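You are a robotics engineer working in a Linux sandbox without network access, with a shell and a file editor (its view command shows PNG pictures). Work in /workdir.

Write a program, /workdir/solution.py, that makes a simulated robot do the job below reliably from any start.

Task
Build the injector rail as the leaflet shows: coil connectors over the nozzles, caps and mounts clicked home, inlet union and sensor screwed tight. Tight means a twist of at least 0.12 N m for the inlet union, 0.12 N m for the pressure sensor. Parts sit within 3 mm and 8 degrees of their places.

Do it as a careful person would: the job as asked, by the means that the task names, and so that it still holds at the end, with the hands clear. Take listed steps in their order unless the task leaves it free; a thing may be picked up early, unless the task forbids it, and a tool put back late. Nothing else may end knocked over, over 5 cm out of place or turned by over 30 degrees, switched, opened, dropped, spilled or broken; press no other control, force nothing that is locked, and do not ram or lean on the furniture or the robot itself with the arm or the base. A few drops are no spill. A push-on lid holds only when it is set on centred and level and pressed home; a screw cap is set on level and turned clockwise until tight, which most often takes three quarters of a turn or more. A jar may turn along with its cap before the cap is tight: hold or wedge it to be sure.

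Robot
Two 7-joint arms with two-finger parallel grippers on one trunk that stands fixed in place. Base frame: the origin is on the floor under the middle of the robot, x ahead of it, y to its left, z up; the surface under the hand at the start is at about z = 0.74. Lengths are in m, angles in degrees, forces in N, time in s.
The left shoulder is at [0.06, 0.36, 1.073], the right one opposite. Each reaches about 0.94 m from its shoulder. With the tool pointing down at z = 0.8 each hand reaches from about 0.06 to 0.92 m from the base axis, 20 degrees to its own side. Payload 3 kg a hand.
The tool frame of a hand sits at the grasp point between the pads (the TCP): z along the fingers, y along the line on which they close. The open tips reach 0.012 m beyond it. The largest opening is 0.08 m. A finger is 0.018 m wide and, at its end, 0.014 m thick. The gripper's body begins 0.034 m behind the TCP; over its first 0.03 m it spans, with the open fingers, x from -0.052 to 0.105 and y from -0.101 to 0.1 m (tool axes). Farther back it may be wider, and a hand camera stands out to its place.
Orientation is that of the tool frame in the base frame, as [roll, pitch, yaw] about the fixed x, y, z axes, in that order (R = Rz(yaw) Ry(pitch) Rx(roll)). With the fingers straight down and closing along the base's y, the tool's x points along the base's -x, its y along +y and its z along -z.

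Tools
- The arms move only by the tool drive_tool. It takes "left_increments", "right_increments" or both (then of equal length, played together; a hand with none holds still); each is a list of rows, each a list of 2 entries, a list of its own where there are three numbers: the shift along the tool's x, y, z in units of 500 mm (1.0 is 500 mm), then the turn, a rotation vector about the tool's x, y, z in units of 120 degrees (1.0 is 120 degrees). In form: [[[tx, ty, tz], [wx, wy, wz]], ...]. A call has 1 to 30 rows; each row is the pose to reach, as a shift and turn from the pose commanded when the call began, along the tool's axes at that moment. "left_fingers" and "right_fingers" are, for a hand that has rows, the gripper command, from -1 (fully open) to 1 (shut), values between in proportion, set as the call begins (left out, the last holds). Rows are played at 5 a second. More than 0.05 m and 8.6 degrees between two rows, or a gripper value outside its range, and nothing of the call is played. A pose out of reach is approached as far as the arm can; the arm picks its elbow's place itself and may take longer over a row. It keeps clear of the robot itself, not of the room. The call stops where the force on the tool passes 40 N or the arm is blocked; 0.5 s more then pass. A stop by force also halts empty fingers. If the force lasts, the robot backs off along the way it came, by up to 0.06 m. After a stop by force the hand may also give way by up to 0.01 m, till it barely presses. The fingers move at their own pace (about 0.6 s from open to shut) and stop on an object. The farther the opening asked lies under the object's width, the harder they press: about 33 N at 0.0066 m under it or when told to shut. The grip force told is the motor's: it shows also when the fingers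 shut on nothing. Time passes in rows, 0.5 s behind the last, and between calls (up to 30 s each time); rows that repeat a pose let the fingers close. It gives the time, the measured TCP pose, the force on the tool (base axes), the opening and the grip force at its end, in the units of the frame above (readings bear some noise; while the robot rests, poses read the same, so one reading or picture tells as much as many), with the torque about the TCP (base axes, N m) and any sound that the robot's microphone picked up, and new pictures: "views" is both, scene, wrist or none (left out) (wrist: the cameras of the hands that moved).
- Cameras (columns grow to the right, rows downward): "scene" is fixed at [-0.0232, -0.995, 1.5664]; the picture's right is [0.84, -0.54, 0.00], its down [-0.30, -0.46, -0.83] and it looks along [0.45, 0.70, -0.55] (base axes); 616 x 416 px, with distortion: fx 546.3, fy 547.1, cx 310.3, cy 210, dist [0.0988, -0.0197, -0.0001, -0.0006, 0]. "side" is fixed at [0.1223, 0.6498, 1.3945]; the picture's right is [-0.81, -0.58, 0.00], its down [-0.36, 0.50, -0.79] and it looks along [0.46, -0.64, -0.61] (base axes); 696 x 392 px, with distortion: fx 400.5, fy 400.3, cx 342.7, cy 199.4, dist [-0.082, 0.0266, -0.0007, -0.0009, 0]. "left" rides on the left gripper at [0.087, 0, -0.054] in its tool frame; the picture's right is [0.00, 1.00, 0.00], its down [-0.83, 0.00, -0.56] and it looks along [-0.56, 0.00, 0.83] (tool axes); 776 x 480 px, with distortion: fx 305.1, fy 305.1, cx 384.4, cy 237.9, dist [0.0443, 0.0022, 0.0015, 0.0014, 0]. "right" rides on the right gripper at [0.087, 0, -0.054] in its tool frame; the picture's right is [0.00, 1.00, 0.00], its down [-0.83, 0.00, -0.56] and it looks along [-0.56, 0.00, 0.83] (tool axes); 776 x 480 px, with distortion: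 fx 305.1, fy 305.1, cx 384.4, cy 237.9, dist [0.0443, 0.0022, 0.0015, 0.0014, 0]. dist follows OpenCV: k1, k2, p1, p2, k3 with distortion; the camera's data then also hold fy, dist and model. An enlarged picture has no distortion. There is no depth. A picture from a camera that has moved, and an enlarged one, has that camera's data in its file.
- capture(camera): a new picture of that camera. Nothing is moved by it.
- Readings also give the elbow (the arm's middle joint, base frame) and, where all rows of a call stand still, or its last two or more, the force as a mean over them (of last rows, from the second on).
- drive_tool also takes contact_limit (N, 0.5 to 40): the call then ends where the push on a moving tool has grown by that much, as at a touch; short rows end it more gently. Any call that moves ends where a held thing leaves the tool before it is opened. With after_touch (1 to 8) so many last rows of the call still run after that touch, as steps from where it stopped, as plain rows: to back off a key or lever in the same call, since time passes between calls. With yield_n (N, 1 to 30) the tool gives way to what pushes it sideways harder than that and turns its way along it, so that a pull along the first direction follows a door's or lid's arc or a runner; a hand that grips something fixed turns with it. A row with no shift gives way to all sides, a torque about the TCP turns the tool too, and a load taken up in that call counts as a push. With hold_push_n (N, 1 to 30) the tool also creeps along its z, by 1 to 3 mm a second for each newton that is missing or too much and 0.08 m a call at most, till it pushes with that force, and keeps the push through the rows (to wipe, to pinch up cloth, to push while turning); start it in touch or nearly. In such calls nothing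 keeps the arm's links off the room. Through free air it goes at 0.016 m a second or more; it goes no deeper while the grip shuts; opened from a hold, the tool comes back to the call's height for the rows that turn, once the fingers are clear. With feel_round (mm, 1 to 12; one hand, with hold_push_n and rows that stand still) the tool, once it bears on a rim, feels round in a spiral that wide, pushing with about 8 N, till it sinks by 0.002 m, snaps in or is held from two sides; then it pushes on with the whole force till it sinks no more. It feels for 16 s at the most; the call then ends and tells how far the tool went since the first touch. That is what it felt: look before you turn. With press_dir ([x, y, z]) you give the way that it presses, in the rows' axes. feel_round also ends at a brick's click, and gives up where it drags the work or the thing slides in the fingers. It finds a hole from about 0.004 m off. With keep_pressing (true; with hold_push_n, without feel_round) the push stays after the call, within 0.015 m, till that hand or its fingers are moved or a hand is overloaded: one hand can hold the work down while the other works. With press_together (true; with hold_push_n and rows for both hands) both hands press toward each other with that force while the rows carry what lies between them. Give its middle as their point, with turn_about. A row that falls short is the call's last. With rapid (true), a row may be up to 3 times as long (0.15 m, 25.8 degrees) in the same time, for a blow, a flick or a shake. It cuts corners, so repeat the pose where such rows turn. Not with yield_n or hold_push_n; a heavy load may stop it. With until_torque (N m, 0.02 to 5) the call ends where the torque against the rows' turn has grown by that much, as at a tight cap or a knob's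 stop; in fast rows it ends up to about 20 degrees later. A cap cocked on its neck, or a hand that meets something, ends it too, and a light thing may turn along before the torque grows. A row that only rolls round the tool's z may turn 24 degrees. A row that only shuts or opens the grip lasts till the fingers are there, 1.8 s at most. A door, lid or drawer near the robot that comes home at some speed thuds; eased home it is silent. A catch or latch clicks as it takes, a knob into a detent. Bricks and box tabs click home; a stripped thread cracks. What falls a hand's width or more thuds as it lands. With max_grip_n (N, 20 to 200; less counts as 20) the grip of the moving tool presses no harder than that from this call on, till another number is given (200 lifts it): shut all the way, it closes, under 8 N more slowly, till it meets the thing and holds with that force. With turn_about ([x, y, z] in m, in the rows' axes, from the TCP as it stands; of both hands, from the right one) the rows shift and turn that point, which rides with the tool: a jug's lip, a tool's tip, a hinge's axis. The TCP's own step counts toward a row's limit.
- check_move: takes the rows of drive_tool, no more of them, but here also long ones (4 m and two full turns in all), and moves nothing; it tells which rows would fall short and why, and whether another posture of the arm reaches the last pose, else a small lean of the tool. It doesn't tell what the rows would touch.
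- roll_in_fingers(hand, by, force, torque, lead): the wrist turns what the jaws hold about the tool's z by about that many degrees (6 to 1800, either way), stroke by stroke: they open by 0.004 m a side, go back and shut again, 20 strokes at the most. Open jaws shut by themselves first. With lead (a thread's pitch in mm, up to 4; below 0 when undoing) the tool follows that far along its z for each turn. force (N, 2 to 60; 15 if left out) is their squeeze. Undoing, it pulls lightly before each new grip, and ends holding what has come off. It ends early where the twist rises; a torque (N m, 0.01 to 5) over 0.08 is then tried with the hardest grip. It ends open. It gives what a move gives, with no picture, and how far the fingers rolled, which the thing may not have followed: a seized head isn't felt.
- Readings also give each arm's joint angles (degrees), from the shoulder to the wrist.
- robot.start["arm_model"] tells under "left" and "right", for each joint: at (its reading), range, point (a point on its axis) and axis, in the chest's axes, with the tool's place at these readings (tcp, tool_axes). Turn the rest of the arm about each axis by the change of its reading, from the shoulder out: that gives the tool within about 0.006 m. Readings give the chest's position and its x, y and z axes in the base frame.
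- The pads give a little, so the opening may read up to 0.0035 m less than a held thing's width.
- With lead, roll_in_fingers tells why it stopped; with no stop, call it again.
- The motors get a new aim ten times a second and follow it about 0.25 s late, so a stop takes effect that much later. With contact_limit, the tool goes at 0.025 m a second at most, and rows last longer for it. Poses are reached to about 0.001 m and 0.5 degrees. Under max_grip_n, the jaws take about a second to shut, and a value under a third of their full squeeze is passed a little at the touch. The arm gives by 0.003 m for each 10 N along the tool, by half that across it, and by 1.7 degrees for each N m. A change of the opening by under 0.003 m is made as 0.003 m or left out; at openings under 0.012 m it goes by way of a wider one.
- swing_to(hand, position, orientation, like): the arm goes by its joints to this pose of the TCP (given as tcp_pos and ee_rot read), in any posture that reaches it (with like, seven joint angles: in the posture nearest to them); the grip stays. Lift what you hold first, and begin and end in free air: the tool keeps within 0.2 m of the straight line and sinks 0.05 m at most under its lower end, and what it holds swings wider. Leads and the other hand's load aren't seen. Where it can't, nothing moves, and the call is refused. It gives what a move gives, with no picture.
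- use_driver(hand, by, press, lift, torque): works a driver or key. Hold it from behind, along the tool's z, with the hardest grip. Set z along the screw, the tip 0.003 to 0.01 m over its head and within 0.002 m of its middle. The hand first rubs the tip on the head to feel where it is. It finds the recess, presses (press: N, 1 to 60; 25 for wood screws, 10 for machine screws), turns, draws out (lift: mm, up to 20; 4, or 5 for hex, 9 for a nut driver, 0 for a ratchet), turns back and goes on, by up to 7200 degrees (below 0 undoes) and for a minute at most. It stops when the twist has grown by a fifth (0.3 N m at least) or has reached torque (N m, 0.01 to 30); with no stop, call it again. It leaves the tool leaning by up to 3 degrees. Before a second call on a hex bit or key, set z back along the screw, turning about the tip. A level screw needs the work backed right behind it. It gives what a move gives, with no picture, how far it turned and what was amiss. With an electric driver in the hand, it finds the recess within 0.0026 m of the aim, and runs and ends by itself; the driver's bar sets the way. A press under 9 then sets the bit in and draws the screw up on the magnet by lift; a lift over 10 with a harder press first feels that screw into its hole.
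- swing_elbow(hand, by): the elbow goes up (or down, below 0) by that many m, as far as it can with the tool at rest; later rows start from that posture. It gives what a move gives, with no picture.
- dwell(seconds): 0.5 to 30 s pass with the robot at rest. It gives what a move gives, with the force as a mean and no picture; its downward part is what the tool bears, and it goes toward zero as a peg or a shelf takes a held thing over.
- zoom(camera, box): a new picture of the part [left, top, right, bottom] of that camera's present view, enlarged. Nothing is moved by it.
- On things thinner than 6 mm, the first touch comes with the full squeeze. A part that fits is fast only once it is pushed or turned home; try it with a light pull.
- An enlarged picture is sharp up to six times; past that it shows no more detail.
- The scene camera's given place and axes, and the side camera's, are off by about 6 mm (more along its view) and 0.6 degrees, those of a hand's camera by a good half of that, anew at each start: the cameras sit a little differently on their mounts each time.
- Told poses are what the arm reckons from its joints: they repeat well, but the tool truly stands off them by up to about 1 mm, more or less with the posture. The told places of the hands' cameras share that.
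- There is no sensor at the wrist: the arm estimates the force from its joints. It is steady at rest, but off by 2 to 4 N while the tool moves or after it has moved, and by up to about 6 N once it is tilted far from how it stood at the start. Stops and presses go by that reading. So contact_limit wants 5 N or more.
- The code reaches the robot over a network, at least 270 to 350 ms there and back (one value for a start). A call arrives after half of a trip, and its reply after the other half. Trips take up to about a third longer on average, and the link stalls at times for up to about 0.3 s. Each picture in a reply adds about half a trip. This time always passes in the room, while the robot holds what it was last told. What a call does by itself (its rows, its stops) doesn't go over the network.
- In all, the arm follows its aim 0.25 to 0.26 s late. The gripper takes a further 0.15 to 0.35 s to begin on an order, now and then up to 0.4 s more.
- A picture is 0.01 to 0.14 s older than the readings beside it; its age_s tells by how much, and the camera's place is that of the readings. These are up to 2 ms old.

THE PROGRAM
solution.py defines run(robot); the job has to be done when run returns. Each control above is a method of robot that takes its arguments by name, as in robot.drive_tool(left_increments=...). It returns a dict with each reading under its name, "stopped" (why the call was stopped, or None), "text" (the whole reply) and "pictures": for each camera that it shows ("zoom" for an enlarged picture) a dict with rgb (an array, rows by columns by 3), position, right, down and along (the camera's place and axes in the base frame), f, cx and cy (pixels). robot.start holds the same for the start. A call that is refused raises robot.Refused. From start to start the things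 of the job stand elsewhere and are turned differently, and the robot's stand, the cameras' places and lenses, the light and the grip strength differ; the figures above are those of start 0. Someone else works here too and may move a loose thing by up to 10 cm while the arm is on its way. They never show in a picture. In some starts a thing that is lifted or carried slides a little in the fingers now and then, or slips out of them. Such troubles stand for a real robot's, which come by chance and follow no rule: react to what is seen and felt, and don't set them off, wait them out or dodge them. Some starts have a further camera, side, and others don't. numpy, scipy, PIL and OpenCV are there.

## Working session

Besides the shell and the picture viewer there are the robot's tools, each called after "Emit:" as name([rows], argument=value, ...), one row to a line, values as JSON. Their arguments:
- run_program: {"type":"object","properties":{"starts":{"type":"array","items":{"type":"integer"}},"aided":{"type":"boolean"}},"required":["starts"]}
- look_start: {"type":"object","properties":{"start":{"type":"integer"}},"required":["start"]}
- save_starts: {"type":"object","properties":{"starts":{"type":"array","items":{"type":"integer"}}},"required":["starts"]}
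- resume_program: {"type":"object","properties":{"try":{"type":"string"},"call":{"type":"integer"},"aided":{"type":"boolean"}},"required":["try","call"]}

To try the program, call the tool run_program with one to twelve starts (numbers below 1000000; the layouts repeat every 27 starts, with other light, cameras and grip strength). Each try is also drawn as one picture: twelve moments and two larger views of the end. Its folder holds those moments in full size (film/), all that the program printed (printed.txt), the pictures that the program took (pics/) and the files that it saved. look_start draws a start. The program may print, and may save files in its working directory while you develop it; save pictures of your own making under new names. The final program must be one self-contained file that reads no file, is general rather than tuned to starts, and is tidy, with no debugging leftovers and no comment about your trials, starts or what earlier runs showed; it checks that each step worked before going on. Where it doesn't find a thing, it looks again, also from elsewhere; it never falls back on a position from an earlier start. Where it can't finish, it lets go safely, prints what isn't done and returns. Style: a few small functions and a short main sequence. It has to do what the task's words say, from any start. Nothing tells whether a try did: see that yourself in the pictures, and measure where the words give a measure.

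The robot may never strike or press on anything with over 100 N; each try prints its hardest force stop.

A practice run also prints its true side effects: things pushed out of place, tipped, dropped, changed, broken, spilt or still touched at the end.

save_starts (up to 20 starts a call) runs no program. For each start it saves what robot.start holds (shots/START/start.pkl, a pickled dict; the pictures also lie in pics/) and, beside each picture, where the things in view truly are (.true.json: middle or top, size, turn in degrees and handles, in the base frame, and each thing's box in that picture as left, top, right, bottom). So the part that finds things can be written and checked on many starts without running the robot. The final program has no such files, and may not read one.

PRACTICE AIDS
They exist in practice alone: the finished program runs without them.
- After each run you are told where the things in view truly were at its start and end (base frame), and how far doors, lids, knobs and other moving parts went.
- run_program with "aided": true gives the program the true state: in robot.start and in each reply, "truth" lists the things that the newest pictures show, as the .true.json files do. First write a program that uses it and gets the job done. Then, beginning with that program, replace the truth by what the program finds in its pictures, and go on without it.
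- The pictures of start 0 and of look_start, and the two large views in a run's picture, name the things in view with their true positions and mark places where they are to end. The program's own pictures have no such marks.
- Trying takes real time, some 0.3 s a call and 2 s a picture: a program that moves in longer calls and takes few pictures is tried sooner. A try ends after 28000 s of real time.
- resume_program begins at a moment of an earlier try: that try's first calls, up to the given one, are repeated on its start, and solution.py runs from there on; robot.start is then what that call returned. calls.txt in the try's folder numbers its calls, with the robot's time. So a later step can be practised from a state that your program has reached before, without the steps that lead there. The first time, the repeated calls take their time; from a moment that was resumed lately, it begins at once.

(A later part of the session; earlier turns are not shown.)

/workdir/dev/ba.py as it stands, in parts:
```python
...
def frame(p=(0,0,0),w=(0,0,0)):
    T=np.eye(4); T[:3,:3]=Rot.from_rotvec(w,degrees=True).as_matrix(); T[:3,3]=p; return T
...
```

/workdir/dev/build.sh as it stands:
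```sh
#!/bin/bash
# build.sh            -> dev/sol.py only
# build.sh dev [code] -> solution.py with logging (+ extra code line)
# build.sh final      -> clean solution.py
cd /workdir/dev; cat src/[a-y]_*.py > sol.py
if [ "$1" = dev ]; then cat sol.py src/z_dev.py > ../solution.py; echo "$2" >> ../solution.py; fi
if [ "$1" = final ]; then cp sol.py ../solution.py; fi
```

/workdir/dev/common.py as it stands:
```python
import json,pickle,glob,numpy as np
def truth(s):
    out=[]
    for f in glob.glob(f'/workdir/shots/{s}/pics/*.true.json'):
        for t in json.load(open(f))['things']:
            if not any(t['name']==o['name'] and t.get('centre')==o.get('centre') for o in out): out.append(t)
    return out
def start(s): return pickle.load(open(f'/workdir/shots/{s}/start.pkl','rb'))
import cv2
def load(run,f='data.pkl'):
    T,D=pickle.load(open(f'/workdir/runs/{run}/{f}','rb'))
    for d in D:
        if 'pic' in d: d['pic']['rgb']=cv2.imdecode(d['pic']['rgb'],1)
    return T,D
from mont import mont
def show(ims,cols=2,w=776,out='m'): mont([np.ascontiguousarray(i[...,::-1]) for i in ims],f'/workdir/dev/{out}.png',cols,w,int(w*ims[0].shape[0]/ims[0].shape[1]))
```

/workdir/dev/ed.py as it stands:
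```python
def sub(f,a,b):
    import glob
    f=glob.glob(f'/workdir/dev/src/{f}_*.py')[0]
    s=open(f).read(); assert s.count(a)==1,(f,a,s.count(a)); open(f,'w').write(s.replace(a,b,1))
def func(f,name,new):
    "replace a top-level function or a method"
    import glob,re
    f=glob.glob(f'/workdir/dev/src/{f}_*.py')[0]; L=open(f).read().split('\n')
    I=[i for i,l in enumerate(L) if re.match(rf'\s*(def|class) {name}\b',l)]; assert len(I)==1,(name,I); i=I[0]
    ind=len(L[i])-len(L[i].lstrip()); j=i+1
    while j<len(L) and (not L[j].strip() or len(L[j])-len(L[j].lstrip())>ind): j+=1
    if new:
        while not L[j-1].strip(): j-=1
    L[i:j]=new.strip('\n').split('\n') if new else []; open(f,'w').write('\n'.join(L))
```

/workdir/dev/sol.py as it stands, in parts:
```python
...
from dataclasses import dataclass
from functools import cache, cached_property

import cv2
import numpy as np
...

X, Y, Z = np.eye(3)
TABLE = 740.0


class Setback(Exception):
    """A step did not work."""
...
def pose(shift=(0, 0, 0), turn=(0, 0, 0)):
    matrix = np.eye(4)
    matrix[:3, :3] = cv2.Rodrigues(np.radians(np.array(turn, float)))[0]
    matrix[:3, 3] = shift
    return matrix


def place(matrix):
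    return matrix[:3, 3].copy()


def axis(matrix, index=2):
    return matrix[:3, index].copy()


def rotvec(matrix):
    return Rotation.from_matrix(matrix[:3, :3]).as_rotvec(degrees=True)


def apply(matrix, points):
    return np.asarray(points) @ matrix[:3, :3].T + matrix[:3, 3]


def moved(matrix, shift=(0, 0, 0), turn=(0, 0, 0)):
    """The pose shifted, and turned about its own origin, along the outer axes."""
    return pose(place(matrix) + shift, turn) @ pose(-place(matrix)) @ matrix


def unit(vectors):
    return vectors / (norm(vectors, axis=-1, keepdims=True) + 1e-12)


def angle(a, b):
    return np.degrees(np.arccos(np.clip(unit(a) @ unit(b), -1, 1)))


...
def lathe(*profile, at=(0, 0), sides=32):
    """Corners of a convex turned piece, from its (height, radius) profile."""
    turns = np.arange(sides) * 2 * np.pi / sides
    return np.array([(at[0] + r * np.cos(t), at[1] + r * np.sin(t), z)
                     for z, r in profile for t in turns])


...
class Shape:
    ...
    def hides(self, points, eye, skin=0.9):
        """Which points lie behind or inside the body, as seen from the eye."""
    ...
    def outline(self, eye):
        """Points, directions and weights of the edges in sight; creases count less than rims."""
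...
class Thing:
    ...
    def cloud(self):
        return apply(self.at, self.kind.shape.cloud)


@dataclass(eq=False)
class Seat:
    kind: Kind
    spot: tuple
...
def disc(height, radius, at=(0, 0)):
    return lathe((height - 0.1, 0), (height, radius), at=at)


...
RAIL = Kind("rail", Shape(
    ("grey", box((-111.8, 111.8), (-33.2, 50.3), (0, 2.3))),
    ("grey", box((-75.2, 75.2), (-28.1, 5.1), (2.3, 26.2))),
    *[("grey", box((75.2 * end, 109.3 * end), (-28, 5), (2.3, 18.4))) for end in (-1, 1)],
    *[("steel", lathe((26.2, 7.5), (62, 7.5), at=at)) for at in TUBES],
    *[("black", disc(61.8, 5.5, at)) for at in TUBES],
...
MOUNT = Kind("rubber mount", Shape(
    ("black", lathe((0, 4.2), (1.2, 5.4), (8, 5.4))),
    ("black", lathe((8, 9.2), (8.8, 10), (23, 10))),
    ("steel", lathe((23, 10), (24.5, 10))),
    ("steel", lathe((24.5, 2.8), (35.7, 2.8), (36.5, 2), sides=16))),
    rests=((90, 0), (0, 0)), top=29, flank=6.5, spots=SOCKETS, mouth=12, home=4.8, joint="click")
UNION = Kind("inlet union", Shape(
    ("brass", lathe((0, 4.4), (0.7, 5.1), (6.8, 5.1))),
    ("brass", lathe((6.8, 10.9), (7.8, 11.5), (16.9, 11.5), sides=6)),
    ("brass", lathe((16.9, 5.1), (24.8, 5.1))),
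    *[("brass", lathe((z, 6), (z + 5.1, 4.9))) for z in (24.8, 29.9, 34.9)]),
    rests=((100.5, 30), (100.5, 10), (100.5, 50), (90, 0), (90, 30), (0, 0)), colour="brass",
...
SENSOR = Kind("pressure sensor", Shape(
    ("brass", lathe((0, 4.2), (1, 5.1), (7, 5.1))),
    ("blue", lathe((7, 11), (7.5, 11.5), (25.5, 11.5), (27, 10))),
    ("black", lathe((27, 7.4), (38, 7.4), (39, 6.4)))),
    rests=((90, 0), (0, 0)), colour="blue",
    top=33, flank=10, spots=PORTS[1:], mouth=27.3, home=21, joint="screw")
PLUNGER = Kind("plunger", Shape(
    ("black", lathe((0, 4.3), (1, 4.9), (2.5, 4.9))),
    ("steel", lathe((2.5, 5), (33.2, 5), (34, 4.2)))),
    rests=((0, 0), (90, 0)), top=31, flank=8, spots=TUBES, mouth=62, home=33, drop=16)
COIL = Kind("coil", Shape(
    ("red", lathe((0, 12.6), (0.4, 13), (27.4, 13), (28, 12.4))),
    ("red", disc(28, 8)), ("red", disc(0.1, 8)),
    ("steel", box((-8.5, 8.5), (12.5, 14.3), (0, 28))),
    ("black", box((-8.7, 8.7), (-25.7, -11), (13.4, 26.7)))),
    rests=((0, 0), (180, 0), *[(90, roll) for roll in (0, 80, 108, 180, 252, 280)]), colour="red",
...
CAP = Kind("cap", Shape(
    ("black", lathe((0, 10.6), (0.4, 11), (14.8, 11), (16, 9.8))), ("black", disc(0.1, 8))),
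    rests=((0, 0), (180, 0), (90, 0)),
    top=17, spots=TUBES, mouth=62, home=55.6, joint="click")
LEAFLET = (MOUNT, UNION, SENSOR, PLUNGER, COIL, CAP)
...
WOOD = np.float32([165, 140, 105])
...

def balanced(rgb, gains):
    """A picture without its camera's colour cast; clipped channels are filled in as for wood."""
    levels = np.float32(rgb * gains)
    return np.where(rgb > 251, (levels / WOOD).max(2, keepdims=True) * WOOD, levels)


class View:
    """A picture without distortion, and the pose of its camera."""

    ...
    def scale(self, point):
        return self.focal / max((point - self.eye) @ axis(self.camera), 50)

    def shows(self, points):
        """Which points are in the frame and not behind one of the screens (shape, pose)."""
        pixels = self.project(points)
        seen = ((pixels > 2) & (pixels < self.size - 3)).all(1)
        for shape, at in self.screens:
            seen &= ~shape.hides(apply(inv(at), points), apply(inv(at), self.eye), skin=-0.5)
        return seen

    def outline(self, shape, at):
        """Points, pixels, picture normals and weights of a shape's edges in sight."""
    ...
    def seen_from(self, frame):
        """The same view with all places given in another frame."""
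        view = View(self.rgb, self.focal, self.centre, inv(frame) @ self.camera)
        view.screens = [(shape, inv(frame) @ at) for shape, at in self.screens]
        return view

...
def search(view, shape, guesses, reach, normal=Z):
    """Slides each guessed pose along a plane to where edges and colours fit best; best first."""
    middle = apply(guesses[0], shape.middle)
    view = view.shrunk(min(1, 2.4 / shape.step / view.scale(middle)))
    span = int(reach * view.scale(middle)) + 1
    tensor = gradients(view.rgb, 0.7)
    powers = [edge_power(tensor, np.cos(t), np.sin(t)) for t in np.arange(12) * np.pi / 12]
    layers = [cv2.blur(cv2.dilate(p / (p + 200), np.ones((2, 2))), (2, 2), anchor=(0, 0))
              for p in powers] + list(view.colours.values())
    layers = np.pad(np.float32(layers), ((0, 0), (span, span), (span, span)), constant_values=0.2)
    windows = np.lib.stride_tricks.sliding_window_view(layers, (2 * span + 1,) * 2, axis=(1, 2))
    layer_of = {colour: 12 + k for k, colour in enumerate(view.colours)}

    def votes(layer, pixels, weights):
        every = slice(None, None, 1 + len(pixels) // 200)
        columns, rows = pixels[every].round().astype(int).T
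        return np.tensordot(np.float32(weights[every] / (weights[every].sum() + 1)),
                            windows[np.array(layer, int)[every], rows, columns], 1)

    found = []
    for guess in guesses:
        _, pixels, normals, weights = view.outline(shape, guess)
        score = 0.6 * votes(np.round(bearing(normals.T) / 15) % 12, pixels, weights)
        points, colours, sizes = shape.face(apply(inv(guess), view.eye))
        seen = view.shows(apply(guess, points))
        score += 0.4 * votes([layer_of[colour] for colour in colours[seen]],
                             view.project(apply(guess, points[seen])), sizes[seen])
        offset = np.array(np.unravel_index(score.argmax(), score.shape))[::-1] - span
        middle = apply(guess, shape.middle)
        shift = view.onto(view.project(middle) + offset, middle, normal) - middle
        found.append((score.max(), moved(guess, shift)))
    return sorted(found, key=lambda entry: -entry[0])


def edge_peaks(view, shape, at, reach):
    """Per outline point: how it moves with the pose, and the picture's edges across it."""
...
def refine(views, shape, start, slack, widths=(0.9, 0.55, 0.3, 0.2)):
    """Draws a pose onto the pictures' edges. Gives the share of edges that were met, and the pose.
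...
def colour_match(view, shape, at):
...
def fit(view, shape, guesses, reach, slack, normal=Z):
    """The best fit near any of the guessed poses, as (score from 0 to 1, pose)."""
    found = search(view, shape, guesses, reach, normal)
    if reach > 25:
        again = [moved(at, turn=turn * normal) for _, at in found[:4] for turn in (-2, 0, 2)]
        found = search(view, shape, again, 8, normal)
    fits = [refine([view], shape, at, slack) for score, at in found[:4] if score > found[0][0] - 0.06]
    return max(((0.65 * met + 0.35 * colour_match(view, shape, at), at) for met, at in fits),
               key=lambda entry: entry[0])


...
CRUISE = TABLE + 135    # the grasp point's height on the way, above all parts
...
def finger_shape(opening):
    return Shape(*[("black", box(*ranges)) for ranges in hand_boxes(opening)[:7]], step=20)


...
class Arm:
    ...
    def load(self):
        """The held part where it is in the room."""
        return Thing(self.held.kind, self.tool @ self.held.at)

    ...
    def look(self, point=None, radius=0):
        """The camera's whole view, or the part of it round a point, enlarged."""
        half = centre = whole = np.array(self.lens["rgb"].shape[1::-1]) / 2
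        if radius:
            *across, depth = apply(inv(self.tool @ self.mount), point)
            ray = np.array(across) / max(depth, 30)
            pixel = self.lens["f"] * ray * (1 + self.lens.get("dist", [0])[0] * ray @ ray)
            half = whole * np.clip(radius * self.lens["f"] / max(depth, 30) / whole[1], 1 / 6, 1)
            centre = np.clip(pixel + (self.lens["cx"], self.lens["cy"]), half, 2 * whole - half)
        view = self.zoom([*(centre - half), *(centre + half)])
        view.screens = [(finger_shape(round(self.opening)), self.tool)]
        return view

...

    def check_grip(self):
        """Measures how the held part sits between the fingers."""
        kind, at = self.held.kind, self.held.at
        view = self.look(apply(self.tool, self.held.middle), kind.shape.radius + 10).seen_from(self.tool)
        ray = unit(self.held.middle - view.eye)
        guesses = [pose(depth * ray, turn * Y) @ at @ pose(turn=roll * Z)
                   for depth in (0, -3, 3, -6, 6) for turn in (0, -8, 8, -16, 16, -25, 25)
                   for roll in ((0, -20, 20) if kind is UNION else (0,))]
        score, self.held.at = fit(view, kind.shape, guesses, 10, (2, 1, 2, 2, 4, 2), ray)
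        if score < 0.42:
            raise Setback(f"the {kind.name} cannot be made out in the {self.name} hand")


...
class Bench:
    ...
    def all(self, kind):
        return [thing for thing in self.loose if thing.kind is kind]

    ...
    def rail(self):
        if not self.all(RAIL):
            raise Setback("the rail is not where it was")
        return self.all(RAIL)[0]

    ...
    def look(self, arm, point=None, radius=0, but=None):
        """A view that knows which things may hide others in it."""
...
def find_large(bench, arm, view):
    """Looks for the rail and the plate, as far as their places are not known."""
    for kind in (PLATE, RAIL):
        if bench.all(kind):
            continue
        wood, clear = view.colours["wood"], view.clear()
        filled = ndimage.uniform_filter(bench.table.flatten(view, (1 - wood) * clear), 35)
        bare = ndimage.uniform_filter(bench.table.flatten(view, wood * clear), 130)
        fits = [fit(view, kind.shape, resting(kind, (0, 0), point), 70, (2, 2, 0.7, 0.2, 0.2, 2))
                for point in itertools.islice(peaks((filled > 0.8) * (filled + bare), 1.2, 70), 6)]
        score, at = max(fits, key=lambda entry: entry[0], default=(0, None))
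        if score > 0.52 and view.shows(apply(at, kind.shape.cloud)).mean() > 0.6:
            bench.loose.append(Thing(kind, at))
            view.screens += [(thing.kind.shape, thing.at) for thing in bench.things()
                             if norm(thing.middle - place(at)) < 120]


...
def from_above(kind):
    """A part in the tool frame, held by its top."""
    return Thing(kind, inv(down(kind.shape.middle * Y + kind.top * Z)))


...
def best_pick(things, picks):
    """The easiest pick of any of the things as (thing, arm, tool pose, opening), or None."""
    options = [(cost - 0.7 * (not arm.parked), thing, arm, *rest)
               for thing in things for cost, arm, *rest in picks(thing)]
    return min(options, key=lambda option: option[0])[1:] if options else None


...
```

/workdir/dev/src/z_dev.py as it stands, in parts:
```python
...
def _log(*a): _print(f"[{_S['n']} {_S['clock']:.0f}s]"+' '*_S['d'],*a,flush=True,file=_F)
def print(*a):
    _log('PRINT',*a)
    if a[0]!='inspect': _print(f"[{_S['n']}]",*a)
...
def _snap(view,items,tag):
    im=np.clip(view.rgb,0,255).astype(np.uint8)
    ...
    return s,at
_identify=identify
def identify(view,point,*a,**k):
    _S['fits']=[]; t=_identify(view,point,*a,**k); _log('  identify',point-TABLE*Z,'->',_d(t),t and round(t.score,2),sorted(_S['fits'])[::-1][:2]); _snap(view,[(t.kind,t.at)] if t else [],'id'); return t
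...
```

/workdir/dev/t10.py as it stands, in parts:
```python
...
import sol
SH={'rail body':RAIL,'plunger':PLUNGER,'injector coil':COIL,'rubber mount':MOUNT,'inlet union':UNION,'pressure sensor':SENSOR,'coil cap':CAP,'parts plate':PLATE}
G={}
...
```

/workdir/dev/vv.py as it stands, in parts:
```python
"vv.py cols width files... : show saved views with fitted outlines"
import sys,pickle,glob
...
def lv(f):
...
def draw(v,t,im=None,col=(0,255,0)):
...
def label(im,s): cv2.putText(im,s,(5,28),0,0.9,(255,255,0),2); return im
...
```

```bash
cd /workdir/dev && python - <<'E'
from ed import *
sub('c','''    """Slides each guessed pose along a plane to where edges and colours fit best; best first."""
''','''    """Slides each guessed pose along a plane to where edges and colours fit best; best first.

    reach is how far, or a pair: how far up and down the picture, and how far across it.
    """
''')
sub('c','''    span = int(reach * view.scale(middle)) + 1
''','''    span = (np.full(2, reach) * view.scale(middle)).astype(int) + 1
''')
sub('c','''    layers = np.pad(np.float32(layers), ((0, 0), (span, span), (span, span)), constant_values=0.2)
    windows = np.lib.stride_tricks.sliding_window_view(layers, (2 * span + 1,) * 2, axis=(1, 2))
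''','''    layers = np.pad(np.float32(layers), [(0, 0), *zip(span, span)], constant_values=0.2)
    windows = np.lib.stride_tricks.sliding_window_view(layers, 2 * span + 1, axis=(1, 2))
''')
sub('c','''np.array(np.unravel_index(score.argmax(), score.shape))[::-1] - span''','''(np.unravel_index(score.argmax(), score.shape) - span)[::-1]''')
func('c','fit','''
def polish(view, shape, at, slack):
    """The fit nearest to a pose, as (score from 0 to 1, pose)."""
    met, at = refine([view], shape, at, slack)
    return 0.65 * met + 0.35 * colour_match(view, shape, at), at


def fit(view, shape, guesses, reach, slack, normal=Z):
    """The best fit within reach of any of the guessed poses."""
    found = search(view, shape, guesses, reach, normal)
    if reach > 25:
        again = [moved(at, turn=turn * normal) for _, at in found[:4] for turn in (-2, 0, 2)]
        found = search(view, shape, again, 8, normal)
    return max((polish(view, shape, at, slack) for score, at in found[:4] if score > found[0][0] - 0.06),
               key=first)


def fit_held(view, held):
    """The best fit of a part that may have slid or turned between the fingers, in the tool frame."""
    shape, ray = held.kind.shape, unit(held.middle - view.eye)
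    starts = [held.at]
    for turn in (0, -6, 6, -12, 12, -19, 19, -27, 27):
        guesses = [pose(depth * ray, turn * Y) @ held.at @ pose(turn=roll * Z) for depth in range(-8, 9, 2)
                   for roll in ((0, -20, 20) if held.kind is UNION else (0,))]
        starts += [at for _, at in search(view, shape, guesses, (8, 1), ray)[:3]]
    fits = [polish(view, shape, at, (2, 0.7, 2, 1, 4, 2)) for at in starts]
    return max(fits, key=lambda entry: entry[0] - 0.01 * min(held.distance(entry[1]), 5))
''')
sub('a','''X, Y, Z = np.eye(3)
''','''X, Y, Z = np.eye(3)
first = itemgetter(0)
''')
sub('a','''from functools import cache, cached_property
''','''from functools import cache, cached_property
from operator import itemgetter
''')
sub('b','''        return apply(self.at, self.kind.shape.cloud)
''','''        return apply(self.at, self.kind.shape.cloud)

    def distance(self, at):
        """How far any point of it would move at most if it took another pose."""
        return norm(apply(at - self.at, self.kind.shape.corners), axis=1).max()
''')
func('d','check_grip','''
    def check_grip(self):
        """Measures how the held part sits between the fingers. Tells how far it has slid."""
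        held = self.held
        view = self.look(self.load.middle, held.kind.shape.radius + 10).seen_from(self.tool)
        score, at = fit_held(view, held)
        if score < 0.42:
            raise Setback(f"the {held.kind.name} cannot be made out in the {self.name} hand")
        self.held = Thing(held.kind, at)
        return held.distance(at)
''')
sub('d','finger_shape(round(self.opening))','finger_shape(round(self.opening + 2))')
sub('z','''_identify=identify
''','''_fh=fit_held
def fit_held(view,held):
    s,at=_fh(view,held); _log('  fit check_grip',f'{s:.2f}',Thing(held.kind,at).middle-held.middle,rotvec(at@inv(held.at))); _snap(view,[(held.kind,at),(held.kind,held.at)],'check_grip'); return s,at
_identify=identify
''')
E
sed -i 's/key=lambda entry: entry\[0\])/key=first)/; s/key=lambda entry: entry\[0\],/key=first,/; s/key=lambda option: option\[0\])/key=first)/; s/key=lambda entry: -entry\[0\])/key=first, reverse=True)/' src/[a-y]_*.py; ./build.sh
cat > t11.py <<'E'
from vv import *
import time
rng=np.random.default_rng(1); t0=time.time(); n=0; S={}
for f in sorted(glob.glob('../runs/015*/v*_check_grip.pkl'))[int(sys.argv[1])::2]:
    v=lv(f); k=v.items[0].kind; op=round(-2*v.screens[0][0].pieces[0][:,1].max()); v.screens=[(finger_shape(op+2),v.screens[0][1])]
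    prior=from_above(k) if k is PLUNGER else v.items[1]
    s,at=fit_held(v,prior); true=Thing(k,at); n+=1; S.setdefault(k.name,[]).append(s)
    if prior.distance(at)>2.5: print('MOVED',f[8:],k.name,round(s,2),prior.distance(at))
    for i in range(2):
        d=rng.normal(0,1,3)*[1,0,1]; d=unit(d)*rng.uniform(2,7); a=rng.uniform(-15,15)*(i==0)
        p=Thing(k,pose(d,a*Y)@at); s2,a2=fit_held(v,p); n+=1
        e=max(norm(place(a2)-place(at)),angle(axis(a2),axis(at))/3)
        if e>1: print('  slide',f[8:],k.name,d,round(a),'score',round(s,2),round(s2,2),'err',round(e,1))
for k,v in S.items(): print(k,np.sort(v))
print((time.time()-t0)/n,n)
E
export OMP_NUM_THREADS=1; python t11.py 0 > a.txt & python t11.py 1; wait; cat a.txt
```

```text
  slide 015_start0/v0163_check_grip.pkl inlet union [-0.64  0.   -5.85] 3 score 0.56 0.55 err 2.5
  slide 015_start0/v0235_check_grip.pkl plunger [ 2.67  0.   -3.13] 3 score 0.61 0.61 err 3.5
  slide 015_start0/v0235_check_grip.pkl plunger [ 3.63  0.   -4.94] 0 score 0.61 0.62 err 14.9
  slide 015_start0/v0261_check_grip.pkl plunger [-2.81  0.    1.22] 10 score 0.67 0.64 err 3.1
  slide 015_start1/v0330_check_grip.pkl coil [-0.14  0.   -2.41] 13 score 0.62 0.62 err 1.2
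  slide 015_start1/v0330_check_grip.pkl coil [-4.16  0.   -1.18] 0 score 0.62 0.62 err 1.4
  slide 015_start2/v0317_check_grip.pkl plunger [ 3.16 -0.    3.3 ] -7 score 0.71 0.66 err 3.3
  slide 015_start2/v0337_check_grip.pkl plunger [ 4.63 -0.    1.32] 11 score 0.7 0.58 err 11.1
  slide 015_start2/v0356_check_grip.pkl plunger [ 2.24  0.   -4.22] -2 score 0.71 0.68 err 3.3
rubber mount [0.59 0.61 0.63 0.65 0.67 0.68 0.69]
inlet union [0.56 0.56 0.58 0.58 0.66]
pressure sensor [0.65 0.65 0.66 0.67 0.72]
plunger [0.6  0.61 0.61 0.65 0.67 0.67 0.7  0.71 0.71 0.72 0.73 0.75 0.76]
coil [0.62 0.65 0.66 0.67 0.67 0.68 0.68 0.69 0.69 0.69 0.7  0.73]
cap [0.68 0.69 0.7  0.71 0.72 0.72 0.73 0.74 0.74 0.75 0.8 ]
0.516936776023241 159
  slide 015_start0/v0153_check_grip.pkl inlet union [ 3.36  0.   -2.67] 0 score 0.57 0.57 err 1.9
  slide 015_start0/v0166_check_grip.pkl inlet union [-2.58  0.    0.93] 0 score 0.53 0.53 err 2.4
  slide 015_start0/v0232_check_grip.pkl plunger [ 2.67  0.   -3.13] 3 score 0.68 0.66 err 4.0
  slide 015_start0/v0232_check_grip.pkl plunger [ 3.63  0.   -4.94] 0 score 0.68 0.66 err 4.0
  slide 015_start2/v0165_check_grip.pkl inlet union [ 3.48 -0.    2.24] -11 score 0.53 0.51 err 4.5
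  slide 015_start2/v0165_check_grip.pkl inlet union [-2.97 -0.    2.36] 0 score 0.53 0.51 err 2.2
  slide 015_start2/v0278_check_grip.pkl plunger [-1.84 -0.    6.62] 0 score 0.53 0.49 err 7.2
rubber mount [0.62 0.64 0.64 0.65 0.68 0.69 0.7  0.71]
inlet union [0.53 0.53 0.54 0.57 0.58 0.66]
pressure sensor [0.44 0.68 0.68 0.72]
plunger [0.53 0.62 0.63 0.63 0.65 0.68 0.7  0.71 0.73 0.74 0.76 0.76]
coil [0.63 0.65 0.66 0.67 0.68 0.68 0.68 0.68 0.69 0.7  0.72 0.73]
cap [0.69 0.73 0.74 0.74 0.74 0.75 0.76 0.76 0.79 0.8  0.8 ]
0.5208101377547162 159
```

```bash
cd /workdir && grep -B4 -A3 "rail is not" runs/015_start2/log.txt | cut -c1-200; grep -h -B2 "depth 3[012]" runs/015_start[01]/log.txt | cut -c1-200; grep -m3 -A3 "^\[276" runs/015_start0/log.txt | cut -c1-200; for s in 0 1 2; do awk '/PICK  cap/{p=1} p' runs/015_start$s/log.txt | grep -B2 -A1 "first touch" | cut -c1-190; done | head -40; grep -h "fit follow" runs/015*/log.txt | awk '{print $5}' | sort | tr '\n' ' ' | cut -c1-200; cd dev; r=../runs/015_start; python vv.py 3 640 ${r}2/v0166* ${r}2/v0183* ${r}0/v0378*
```

```text
[162 328s]    fit check_grip 0.59 [-0.7 -0.4  1.1] [ 0.2  1.3 -0.1]
[163 328s]    fit follow 0.54 [-0.1 -1.1 -0. ] [0.  0.1 0.3]
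[165 333s]    fit check_grip 0.56 [ 0.2 -0.  -0.1] [-0.  -1.3 -0.1]
[166 333s]    fit follow 0.42 [-0.1  0.3 -0.3] [-0.1  0.  -0.1]
[166 333s] PRINT inlet union: the rail is not where it was
[166 333s] LOOK_ROUND 
[167 336s]  SCAN left [527.1  81.  135.1] y-88 p1
[169 336s]    identify [563.4 -37.7  12. ] -> None None [(0.37, 'plunger'), (0.04, 'inlet union')]
--
[179 438s]     < roll_in_fingers left [524.6  80.7  54.9] F [0.6, -1.1, -0.6] op 19.5 ['fingers rolled: 1070.0', 'strokes: 7']
[180 459s]     < roll_in_fingers left [524.8  80.5  55.1] F [1.6, 0.1, 0.5] op 19.9 ['fingers rolled: 13.0', 'strokes: 2', 'stopped: the twist at the wrist rose to the torque asked for']
[181 461s]  INSPECT  left inlet union(-96, -11.5)
[183 462s]     fit follow 0.44 [-1.4  0.1 -0.5] [-0.1 -0.   0.6]
[183 462s] PRINT inlet union: the rail is not where it was
[183 462s] LOOK_ROUND 
[183 462s]  SCAN left [524.5  80.6 135. ] y-95 p0
[185 462s]    identify [548.9  66.8  12. ] -> None None [(0.49, 'plunger'), (0.44, 'rubber mount')]
[309 794s]    fit follow 0.56 [ 0.7 -0.1 -0.3] [-0.1  0.1 -0.1]
[311 803s]    < drive_tool left [594.1  29.6  57.7] F [0.3, 0.0, -1.8] op 39.6 ['stopped in row 23 (left hand): touch']
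[311 803s]    depth 30.5 xy [-51.2 -10.9]
--
[283 740s]    fit follow 0.69 [0.5 0.2 0.2] [ 0.  0. -0.]
[285 748s]    < drive_tool left [ 584.1 -107.6   58.6] F [-0.8, -0.7, -0.3] op 39.3 ['stopped in row 23 (left hand): touch']
[285 748s]    depth 32.0 xy [-51.2 -10.9]
[276 728s]    identify [815.4 -50.5  12. ] -> plunger@[811.7 -52.9   4.9] t90 h-86 0.98 [(0.71, 'plunger'), (0.52, 'plunger')]
[276 728s]    missing [] large ['parts plate@[ 623.8 -283.7    7.3] t0 h90', 'rail@[608.5 -21.5  31.4] t0 h-92'] table 316 -590 606 [866 864 864 864 864 878 876 854 834 822 998 998]
[276 728s]  SEARCH_FOR_MISSING  [775.5 -56.4 875.2]
[276 728s] PICK  plunger@[811.7 -52.9   4.9] t90 h-86 right [806.8 -53.2  15.9] y4 p12 19.90
[278 731s]    identify [811.7 -52.9   4.9] -> plunger@[811.2 -52.8   4.9] t90 h-86 0.99 [(0.72, 'plunger'), (0.5, 'plunger')]
[282 744s] INSERT  right plunger(51, -11.5)
[422 1037s]    < drive_tool left [598.4  -4.9  79.2] F [1.9, 0.6, -0.9] op 21.2 ['stopped in row 6 (left hand): touch']
[422 1037s]    depth -0.7 xy [-17.6 -11.7]
[423 1041s]    < drive_tool left [598.3  -4.6  73.7] F [0.3, -1.5, 2.8] op 21.2 ['the left tool went since the first touch: [-0.0006, 0.0003, -0.0052]', 'stopped in row 3 (left hand): it san
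[423 1041s]    depth 4.8 xy [-17.8 -11.7]
--
[442 1077s]    < drive_tool left [597.5 -40.   79.2] F [2.1, -0.8, 0.7] op 20.9 ['stopped in row 7 (left hand): touch']
[442 1077s]    depth -1.3 xy [ 17.  -11.3]
[443 1081s]    < drive_tool left [596.8 -39.5  73.3] F [0.9, -0.4, 1.3] op 20.9 ['the left tool went since the first touch: [-0.0007, 0.0006, -0.0055]', 'stopped in row 3 (left hand): it san
[443 1081s]    depth 4.6 xy [ 16.5 -11.9]
[380 960s]    < drive_tool right [ 586.1 -111.9   78.5] F [-0.1, -1.8, 0.3] op 20.9 ['stopped in row 8 (right hand): touch']
[380 960s]    depth 0.3 xy [-50.2 -11.9]
[381 977s]    < drive_tool right [ 586.6 -112.3   73.7] F [3.4, -2.0, 8.4] op 20.9 ['the right tool went since the first touch: [0.0002, -0.0002, 0.0]']
[381 977s]    depth 5.1 xy [-50.6 -11.3]
--
[400 1013s]    < drive_tool right [ 557.9 -126.7   79.1] F [0.3, -2.1, -0.3] op 20.5 ['stopped in row 7 (right hand): touch']
[400 1013s]    depth -0.8 xy [-16.7 -11.3]
[401 1016s]    < drive_tool right [ 557.5 -126.8   73.9] F [-1.4, -2.6, 3.2] op 20.5 ['the right tool went since the first touch: [-0.001, -0.0002, -0.0049]', 'stopped in row 3 (right hand):
[401 1016s]    depth 4.4 xy [-16.4 -11.3]
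--
[420 1063s]    < drive_tool right [ 527.1 -141.4   78.7] F [0.5, -0.7, -1.1] op 20.5 ['stopped in row 8 (right hand): touch']
[420 1063s]    depth 0.3 xy [ 16.9 -11.6]
[421 1080s]    < drive_tool right [ 527.1 -141.7   73.5] F [5.1, -3.0, 5.3] op 20.5 ['the right tool went since the first touch: [-0.0001, -0.0006, -0.0041]']
[421 1080s]    depth 5.5 xy [ 17.  -11.2]
--
[440 1119s]    < drive_tool right [ 498.2 -156.5   79.8] F [0.4, -2.1, 0.0] op 21.1 ['stopped in row 6 (right hand): touch']
[440 1119s]    depth -0.9 xy [ 50.8 -11.3]
[441 1124s]    < drive_tool right [ 498.1 -155.8   73.7] F [-0.6, -2.8, 2.2] op 21.1 ['the right tool went since the first touch: [0.0001, 0.0009, -0.0055]', 'stopped in row 3 (right hand): 
[441 1124s]    depth 5.2 xy [ 50.8 -12. ]
[470 1160s]    < drive_tool left [478.5  24.7  78.5] F [0.3, -0.7, 0.2] op 20.7 ['stopped in row 8 (left hand): touch']
[470 1160s]    depth 0.3 xy [-17.2 -11.6]
[471 1163s]    < drive_tool left [479.   25.2  72.3] F [1.2, -1.1, 0.4] op 20.7 ['the left tool went since the first touch: [0.0001, 0.0006, -0.0061]', 'heard: snap', 'stopped in row 3 (left
[471 1163s]    depth 6.5 xy [-17.9 -11.6]
--
[490 1198s]    < drive_tool left [453.9  -0.7  78.8] F [-0.7, -0.7, 0.6] op 20.7 ['stopped in row 8 (left hand): touch']
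[490 1198s]    depth 0.1 xy [ 16.1 -10.7]
[491 1201s]    < drive_tool left [453.5   0.5  73.8] F [0.0, -1.2, 2.6] op 20.7 ['the left tool went since the first touch: [0.0, 0.0007, -0.005]', 'stopped in row 3 (left hand): it sank and
[491 1201s]    depth 5.1 xy [ 15.5 -11.8]
0.42 0.44 0.47 0.52 0.54 0.54 0.55 0.55 0.56 0.56 0.58 0.58 0.58 0.59 0.59 0.59 0.59 0.59 0.60 0.60 0.61 0.61 0.61 0.61 0.61 0.62 0.62 0.62 0.62 0.62 0.63 0.63 0.63 0.63 0.63 0.63 0.63 0.63 0.63 0.63 
```

View /workdir/dev/m.png

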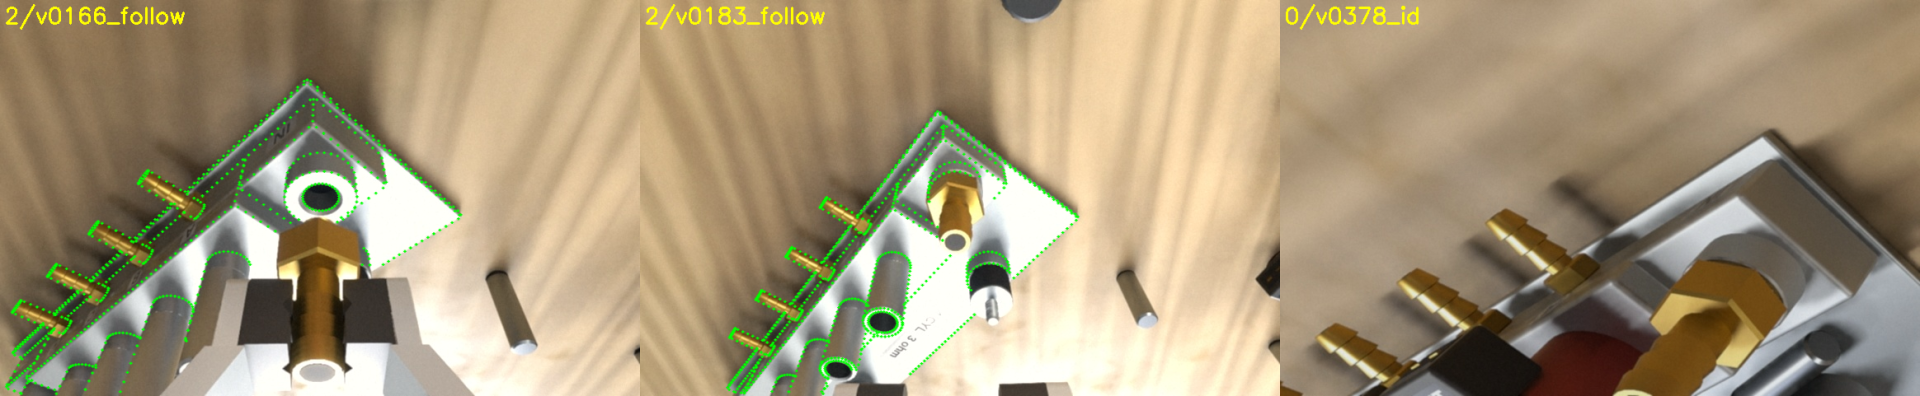

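```bash
cd /workdir/dev && python - <<'E'
from vv import *
r='../runs/015_start'
ims=[]
for f in ['0/v0153','0/v0163','0/v0166','2/v0165']:
    v=lv(glob.glob(r+f+'*')[0]); ims.append(label(draw(v,v.items[0]),f))
for s in (1,9,15,20):
    im=cv2.imread(f'../shots/{s}/pics/000_scene.png')[...,::-1]; ims.append(cv2.resize(im,ims[0].shape[1::-1]))
show(ims,4,490)
E
```

```text
(no output)
```

View /workdir/dev/m.png

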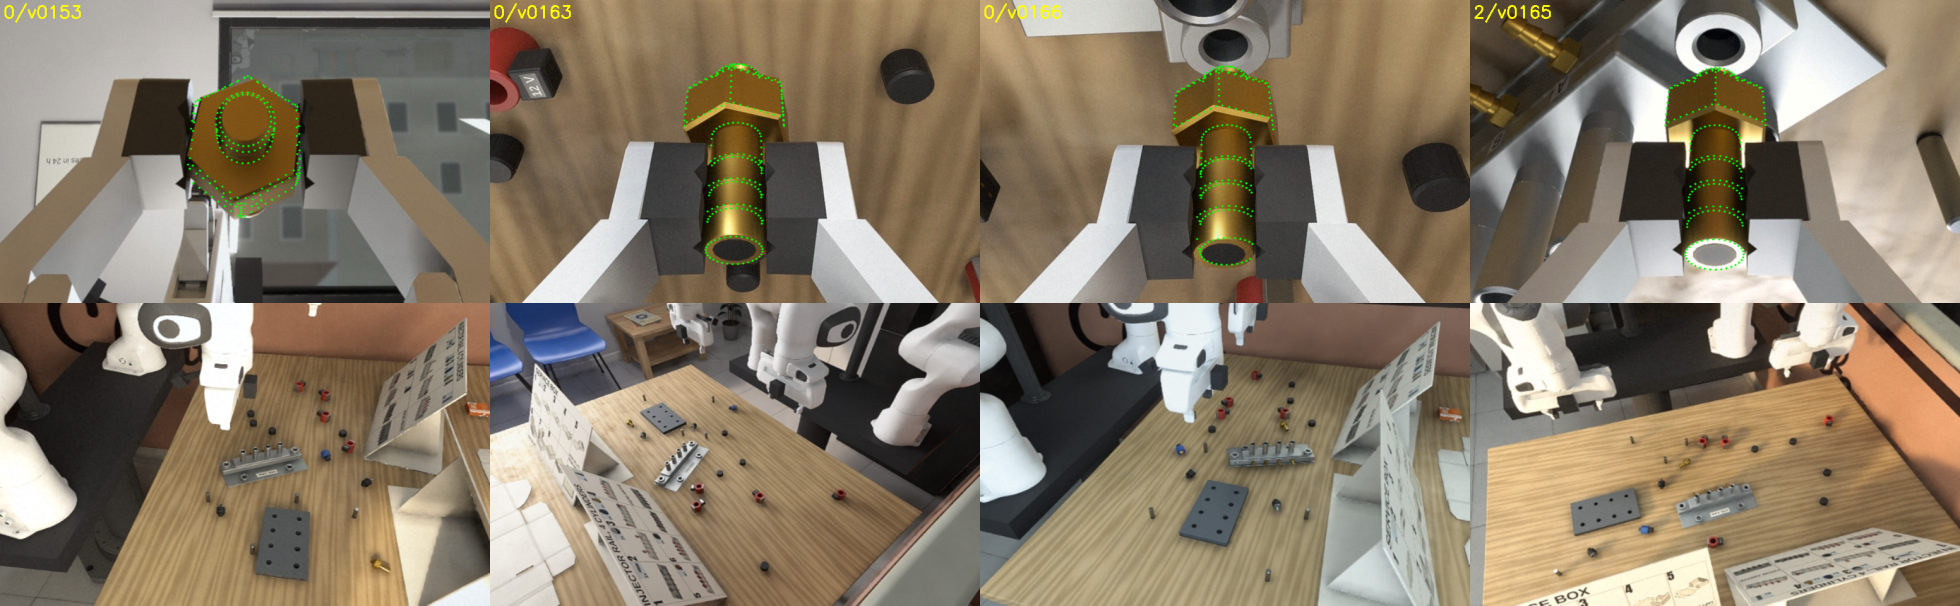

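```bash
cd /workdir/dev && python - <<'E'
from ed import *
sub('b','lathe((6.8, 10.9), (7.8, 11.5), (16.9, 11.5), sides=6)),\n    ("brass", lathe((16.9, 5.1)','lathe((6.8, 10.8), (7.7, 11.5), (17, 11.5), (17.9, 10.8), sides=6)),\n    ("brass", lathe((17.9, 5.1)')
sub('b','for z in (24.8, 29.9, 34.9)]),','for z in (24.8, 29.9, 34.9)],\n    ("black", disc(40, 3.7))),')
func('c','balanced','''
def balanced(rgb, gains):
    """A picture without its camera's colour cast. Clipped red is filled in as for wood; glare is white."""
    levels = np.float32(rgb * gains)
    levels[..., 0] = np.maximum(levels[..., 0], (rgb[..., 0] > 251) * levels[..., 1] * WOOD[0] / WOOD[1])
    levels[(rgb[..., 1] > 248) & (levels[..., 2] > 215)] = 255
    return levels
''')
E
./build.sh; cat > t12.py <<'E'
from vv import *
SH={'plunger':PLUNGER,'injector coil':COIL,'rubber mount':MOUNT,'inlet union':UNION,'pressure sensor':SENSOR,'coil cap':CAP}
def edges_met(view,thing):
    _,offsets,strengths,_=edge_peaks(view,thing.kind.shape,thing.at,1.5)
    return view.outline(thing.kind.shape,thing.at)[0],(strengths*(abs(offsets)<0.45)).max(1,initial=0)
S={}
for f in sorted(glob.glob('../runs/015*/v*_follow.pkl')):
    v=lv(f); rail=v.items[0]; scr=v.screens
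    if scr[0][1][2,3]<CRUISE-5: continue
    for k in LEAFLET:
        for sp in k.spots:
            t=Thing(k,rail.at@pose((*sp,k.home)))
            lab=any(SH.get(x['name']) is k and norm(np.array(x['centre'])*1000-t.middle)<5 for x in v.truth)
            mine=[s for s in scr if s[0] is k.shape and norm(place(s[1])-place(t.at))<6]
            if bool(mine)!=lab and k is not PLUNGER: continue
            v.screens=[s for s in scr if not any(s is m for m in mine)]
            if not v.shows(apply(t.at,lathe((k.shape.length,6),sides=8))).all(): continue
            P,m=edges_met(v,rail); hid=k.shape.hides(apply(inv(t.at),P),apply(inv(t.at),v.eye),0.6)
            e=m[hid].sum()/(hid.sum()+1e-6)
            v.screens=v.screens+[(RAIL.shape,rail.at)]
            s,at=max((polish(v,k.shape,t.at@pose(turn=a*Z),(.2,.2,.3,.1,.1,3)) for a in ((0,15,30,45) if k is UNION else (0,))),key=first)
            S.setdefault((k.name,lab),[]).append([s,colour_match(v,k.shape,at),e,s-e,hid.sum()])
for k in sorted(S): print(k,len(S[k]),*np.percentile(S[k],[0,10,90,100],axis=0).T)
E
OMP_NUM_THREADS=1 python t12.py; sed -i 's/    prior=from_above/    if len(sys.argv)>2 and k is not UNION: continue\n    prior=from_above/' t11.py; python t11.py 0 u;  python t11.py 1 u
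```

```text
('cap', False) 195 [0.03 0.07 0.17 0.26] [0.   0.04 0.24 0.49] [0.31 0.48 0.74 0.87] [-0.71 -0.63 -0.36 -0.17] [ 28.  43. 100. 120.]
('cap', True) 7 [0.34 0.38 0.63 0.63] [0.33 0.34 0.98 0.99] [0.01 0.01 0.07 0.07] [0.3  0.35 0.57 0.59] [31.  34.  44.4 45. ]
('coil', False) 96 [0.06 0.07 0.15 0.22] [0.   0.06 0.15 0.46] [0.36 0.47 0.71 0.79] [-0.72 -0.62 -0.35 -0.24] [ 36.   48.5  81.  109. ]
('coil', True) 2 [0.5  0.51 0.59 0.6 ] [0.67 0.69 0.85 0.87] [0.09 0.1  0.2  0.22] [0.28 0.31 0.5  0.52] [61.  61.5 65.5 66. ]
('inlet union', False) 8 [0.05 0.06 0.09 0.09] [0. 0. 0. 0.] [0.49 0.5  0.8  0.83] [-0.78 -0.73 -0.43 -0.42] [47.  47.7 63.  63. ]
('inlet union', True) 33 [0.2  0.48 0.58 0.6 ] [0.05 0.68 0.88 0.9 ] [0.   0.   0.17 0.29] [0.2  0.31 0.52 0.56] [ 0.   3.4 51.8 64. ]
('plunger', False) 153 [0.26 0.35 0.51 0.55] [0.58 0.86 0.95 0.96] [0.   0.41 0.91 0.91] [-0.58 -0.46 -0.02  0.53] [ 0.  8. 17. 24.]
('plunger', True) 51 [0.45 0.52 0.63 0.67] [0.82 0.89 0.95 0.95] [0.   0.   0.13 0.21] [0.33 0.43 0.6  0.65] [ 0.  9. 16. 20.]
('pressure sensor', False) 5 [0.09 0.09 0.1  0.11] [0.   0.   0.03 0.05] [0.58 0.6  0.72 0.72] [-0.63 -0.62 -0.5  -0.48] [56. 56. 67. 69.]
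('pressure sensor', True) 26 [0.44 0.49 0.69 0.73] [0.46 0.52 0.82 0.86] [0.03 0.04 0.22 0.34] [0.14 0.39 0.62 0.66] [ 7.  29.  61.5 70. ]
('rubber mount', False) 21 [0.11 0.16 0.31 0.35] [0.2  0.31 0.61 0.66] [0.33 0.43 0.77 0.8 ] [-0.67 -0.54 -0.09 -0.06] [44. 44. 52. 54.]
('rubber mount', True) 79 [0.42 0.47 0.59 0.62] [0.51 0.6  0.78 0.81] [0.03 0.05 0.16 0.24] [0.25 0.33 0.5  0.56] [38.  45.  53.2 56. ]
  slide 015_start0/v0153_check_grip.pkl inlet union [4.87 0.   4.66] -6 score 0.57 0.59 err 1.7
  slide 015_start0/v0153_check_grip.pkl inlet union [ 2.89 -0.    3.77] 0 score 0.57 0.59 err 2.5
inlet union [0.57 0.58 0.59 0.62 0.64 0.66]
1.1842225657569037 18
inlet union [0.6  0.6  0.61 0.63 0.66]
1.0983484586079915 15
```

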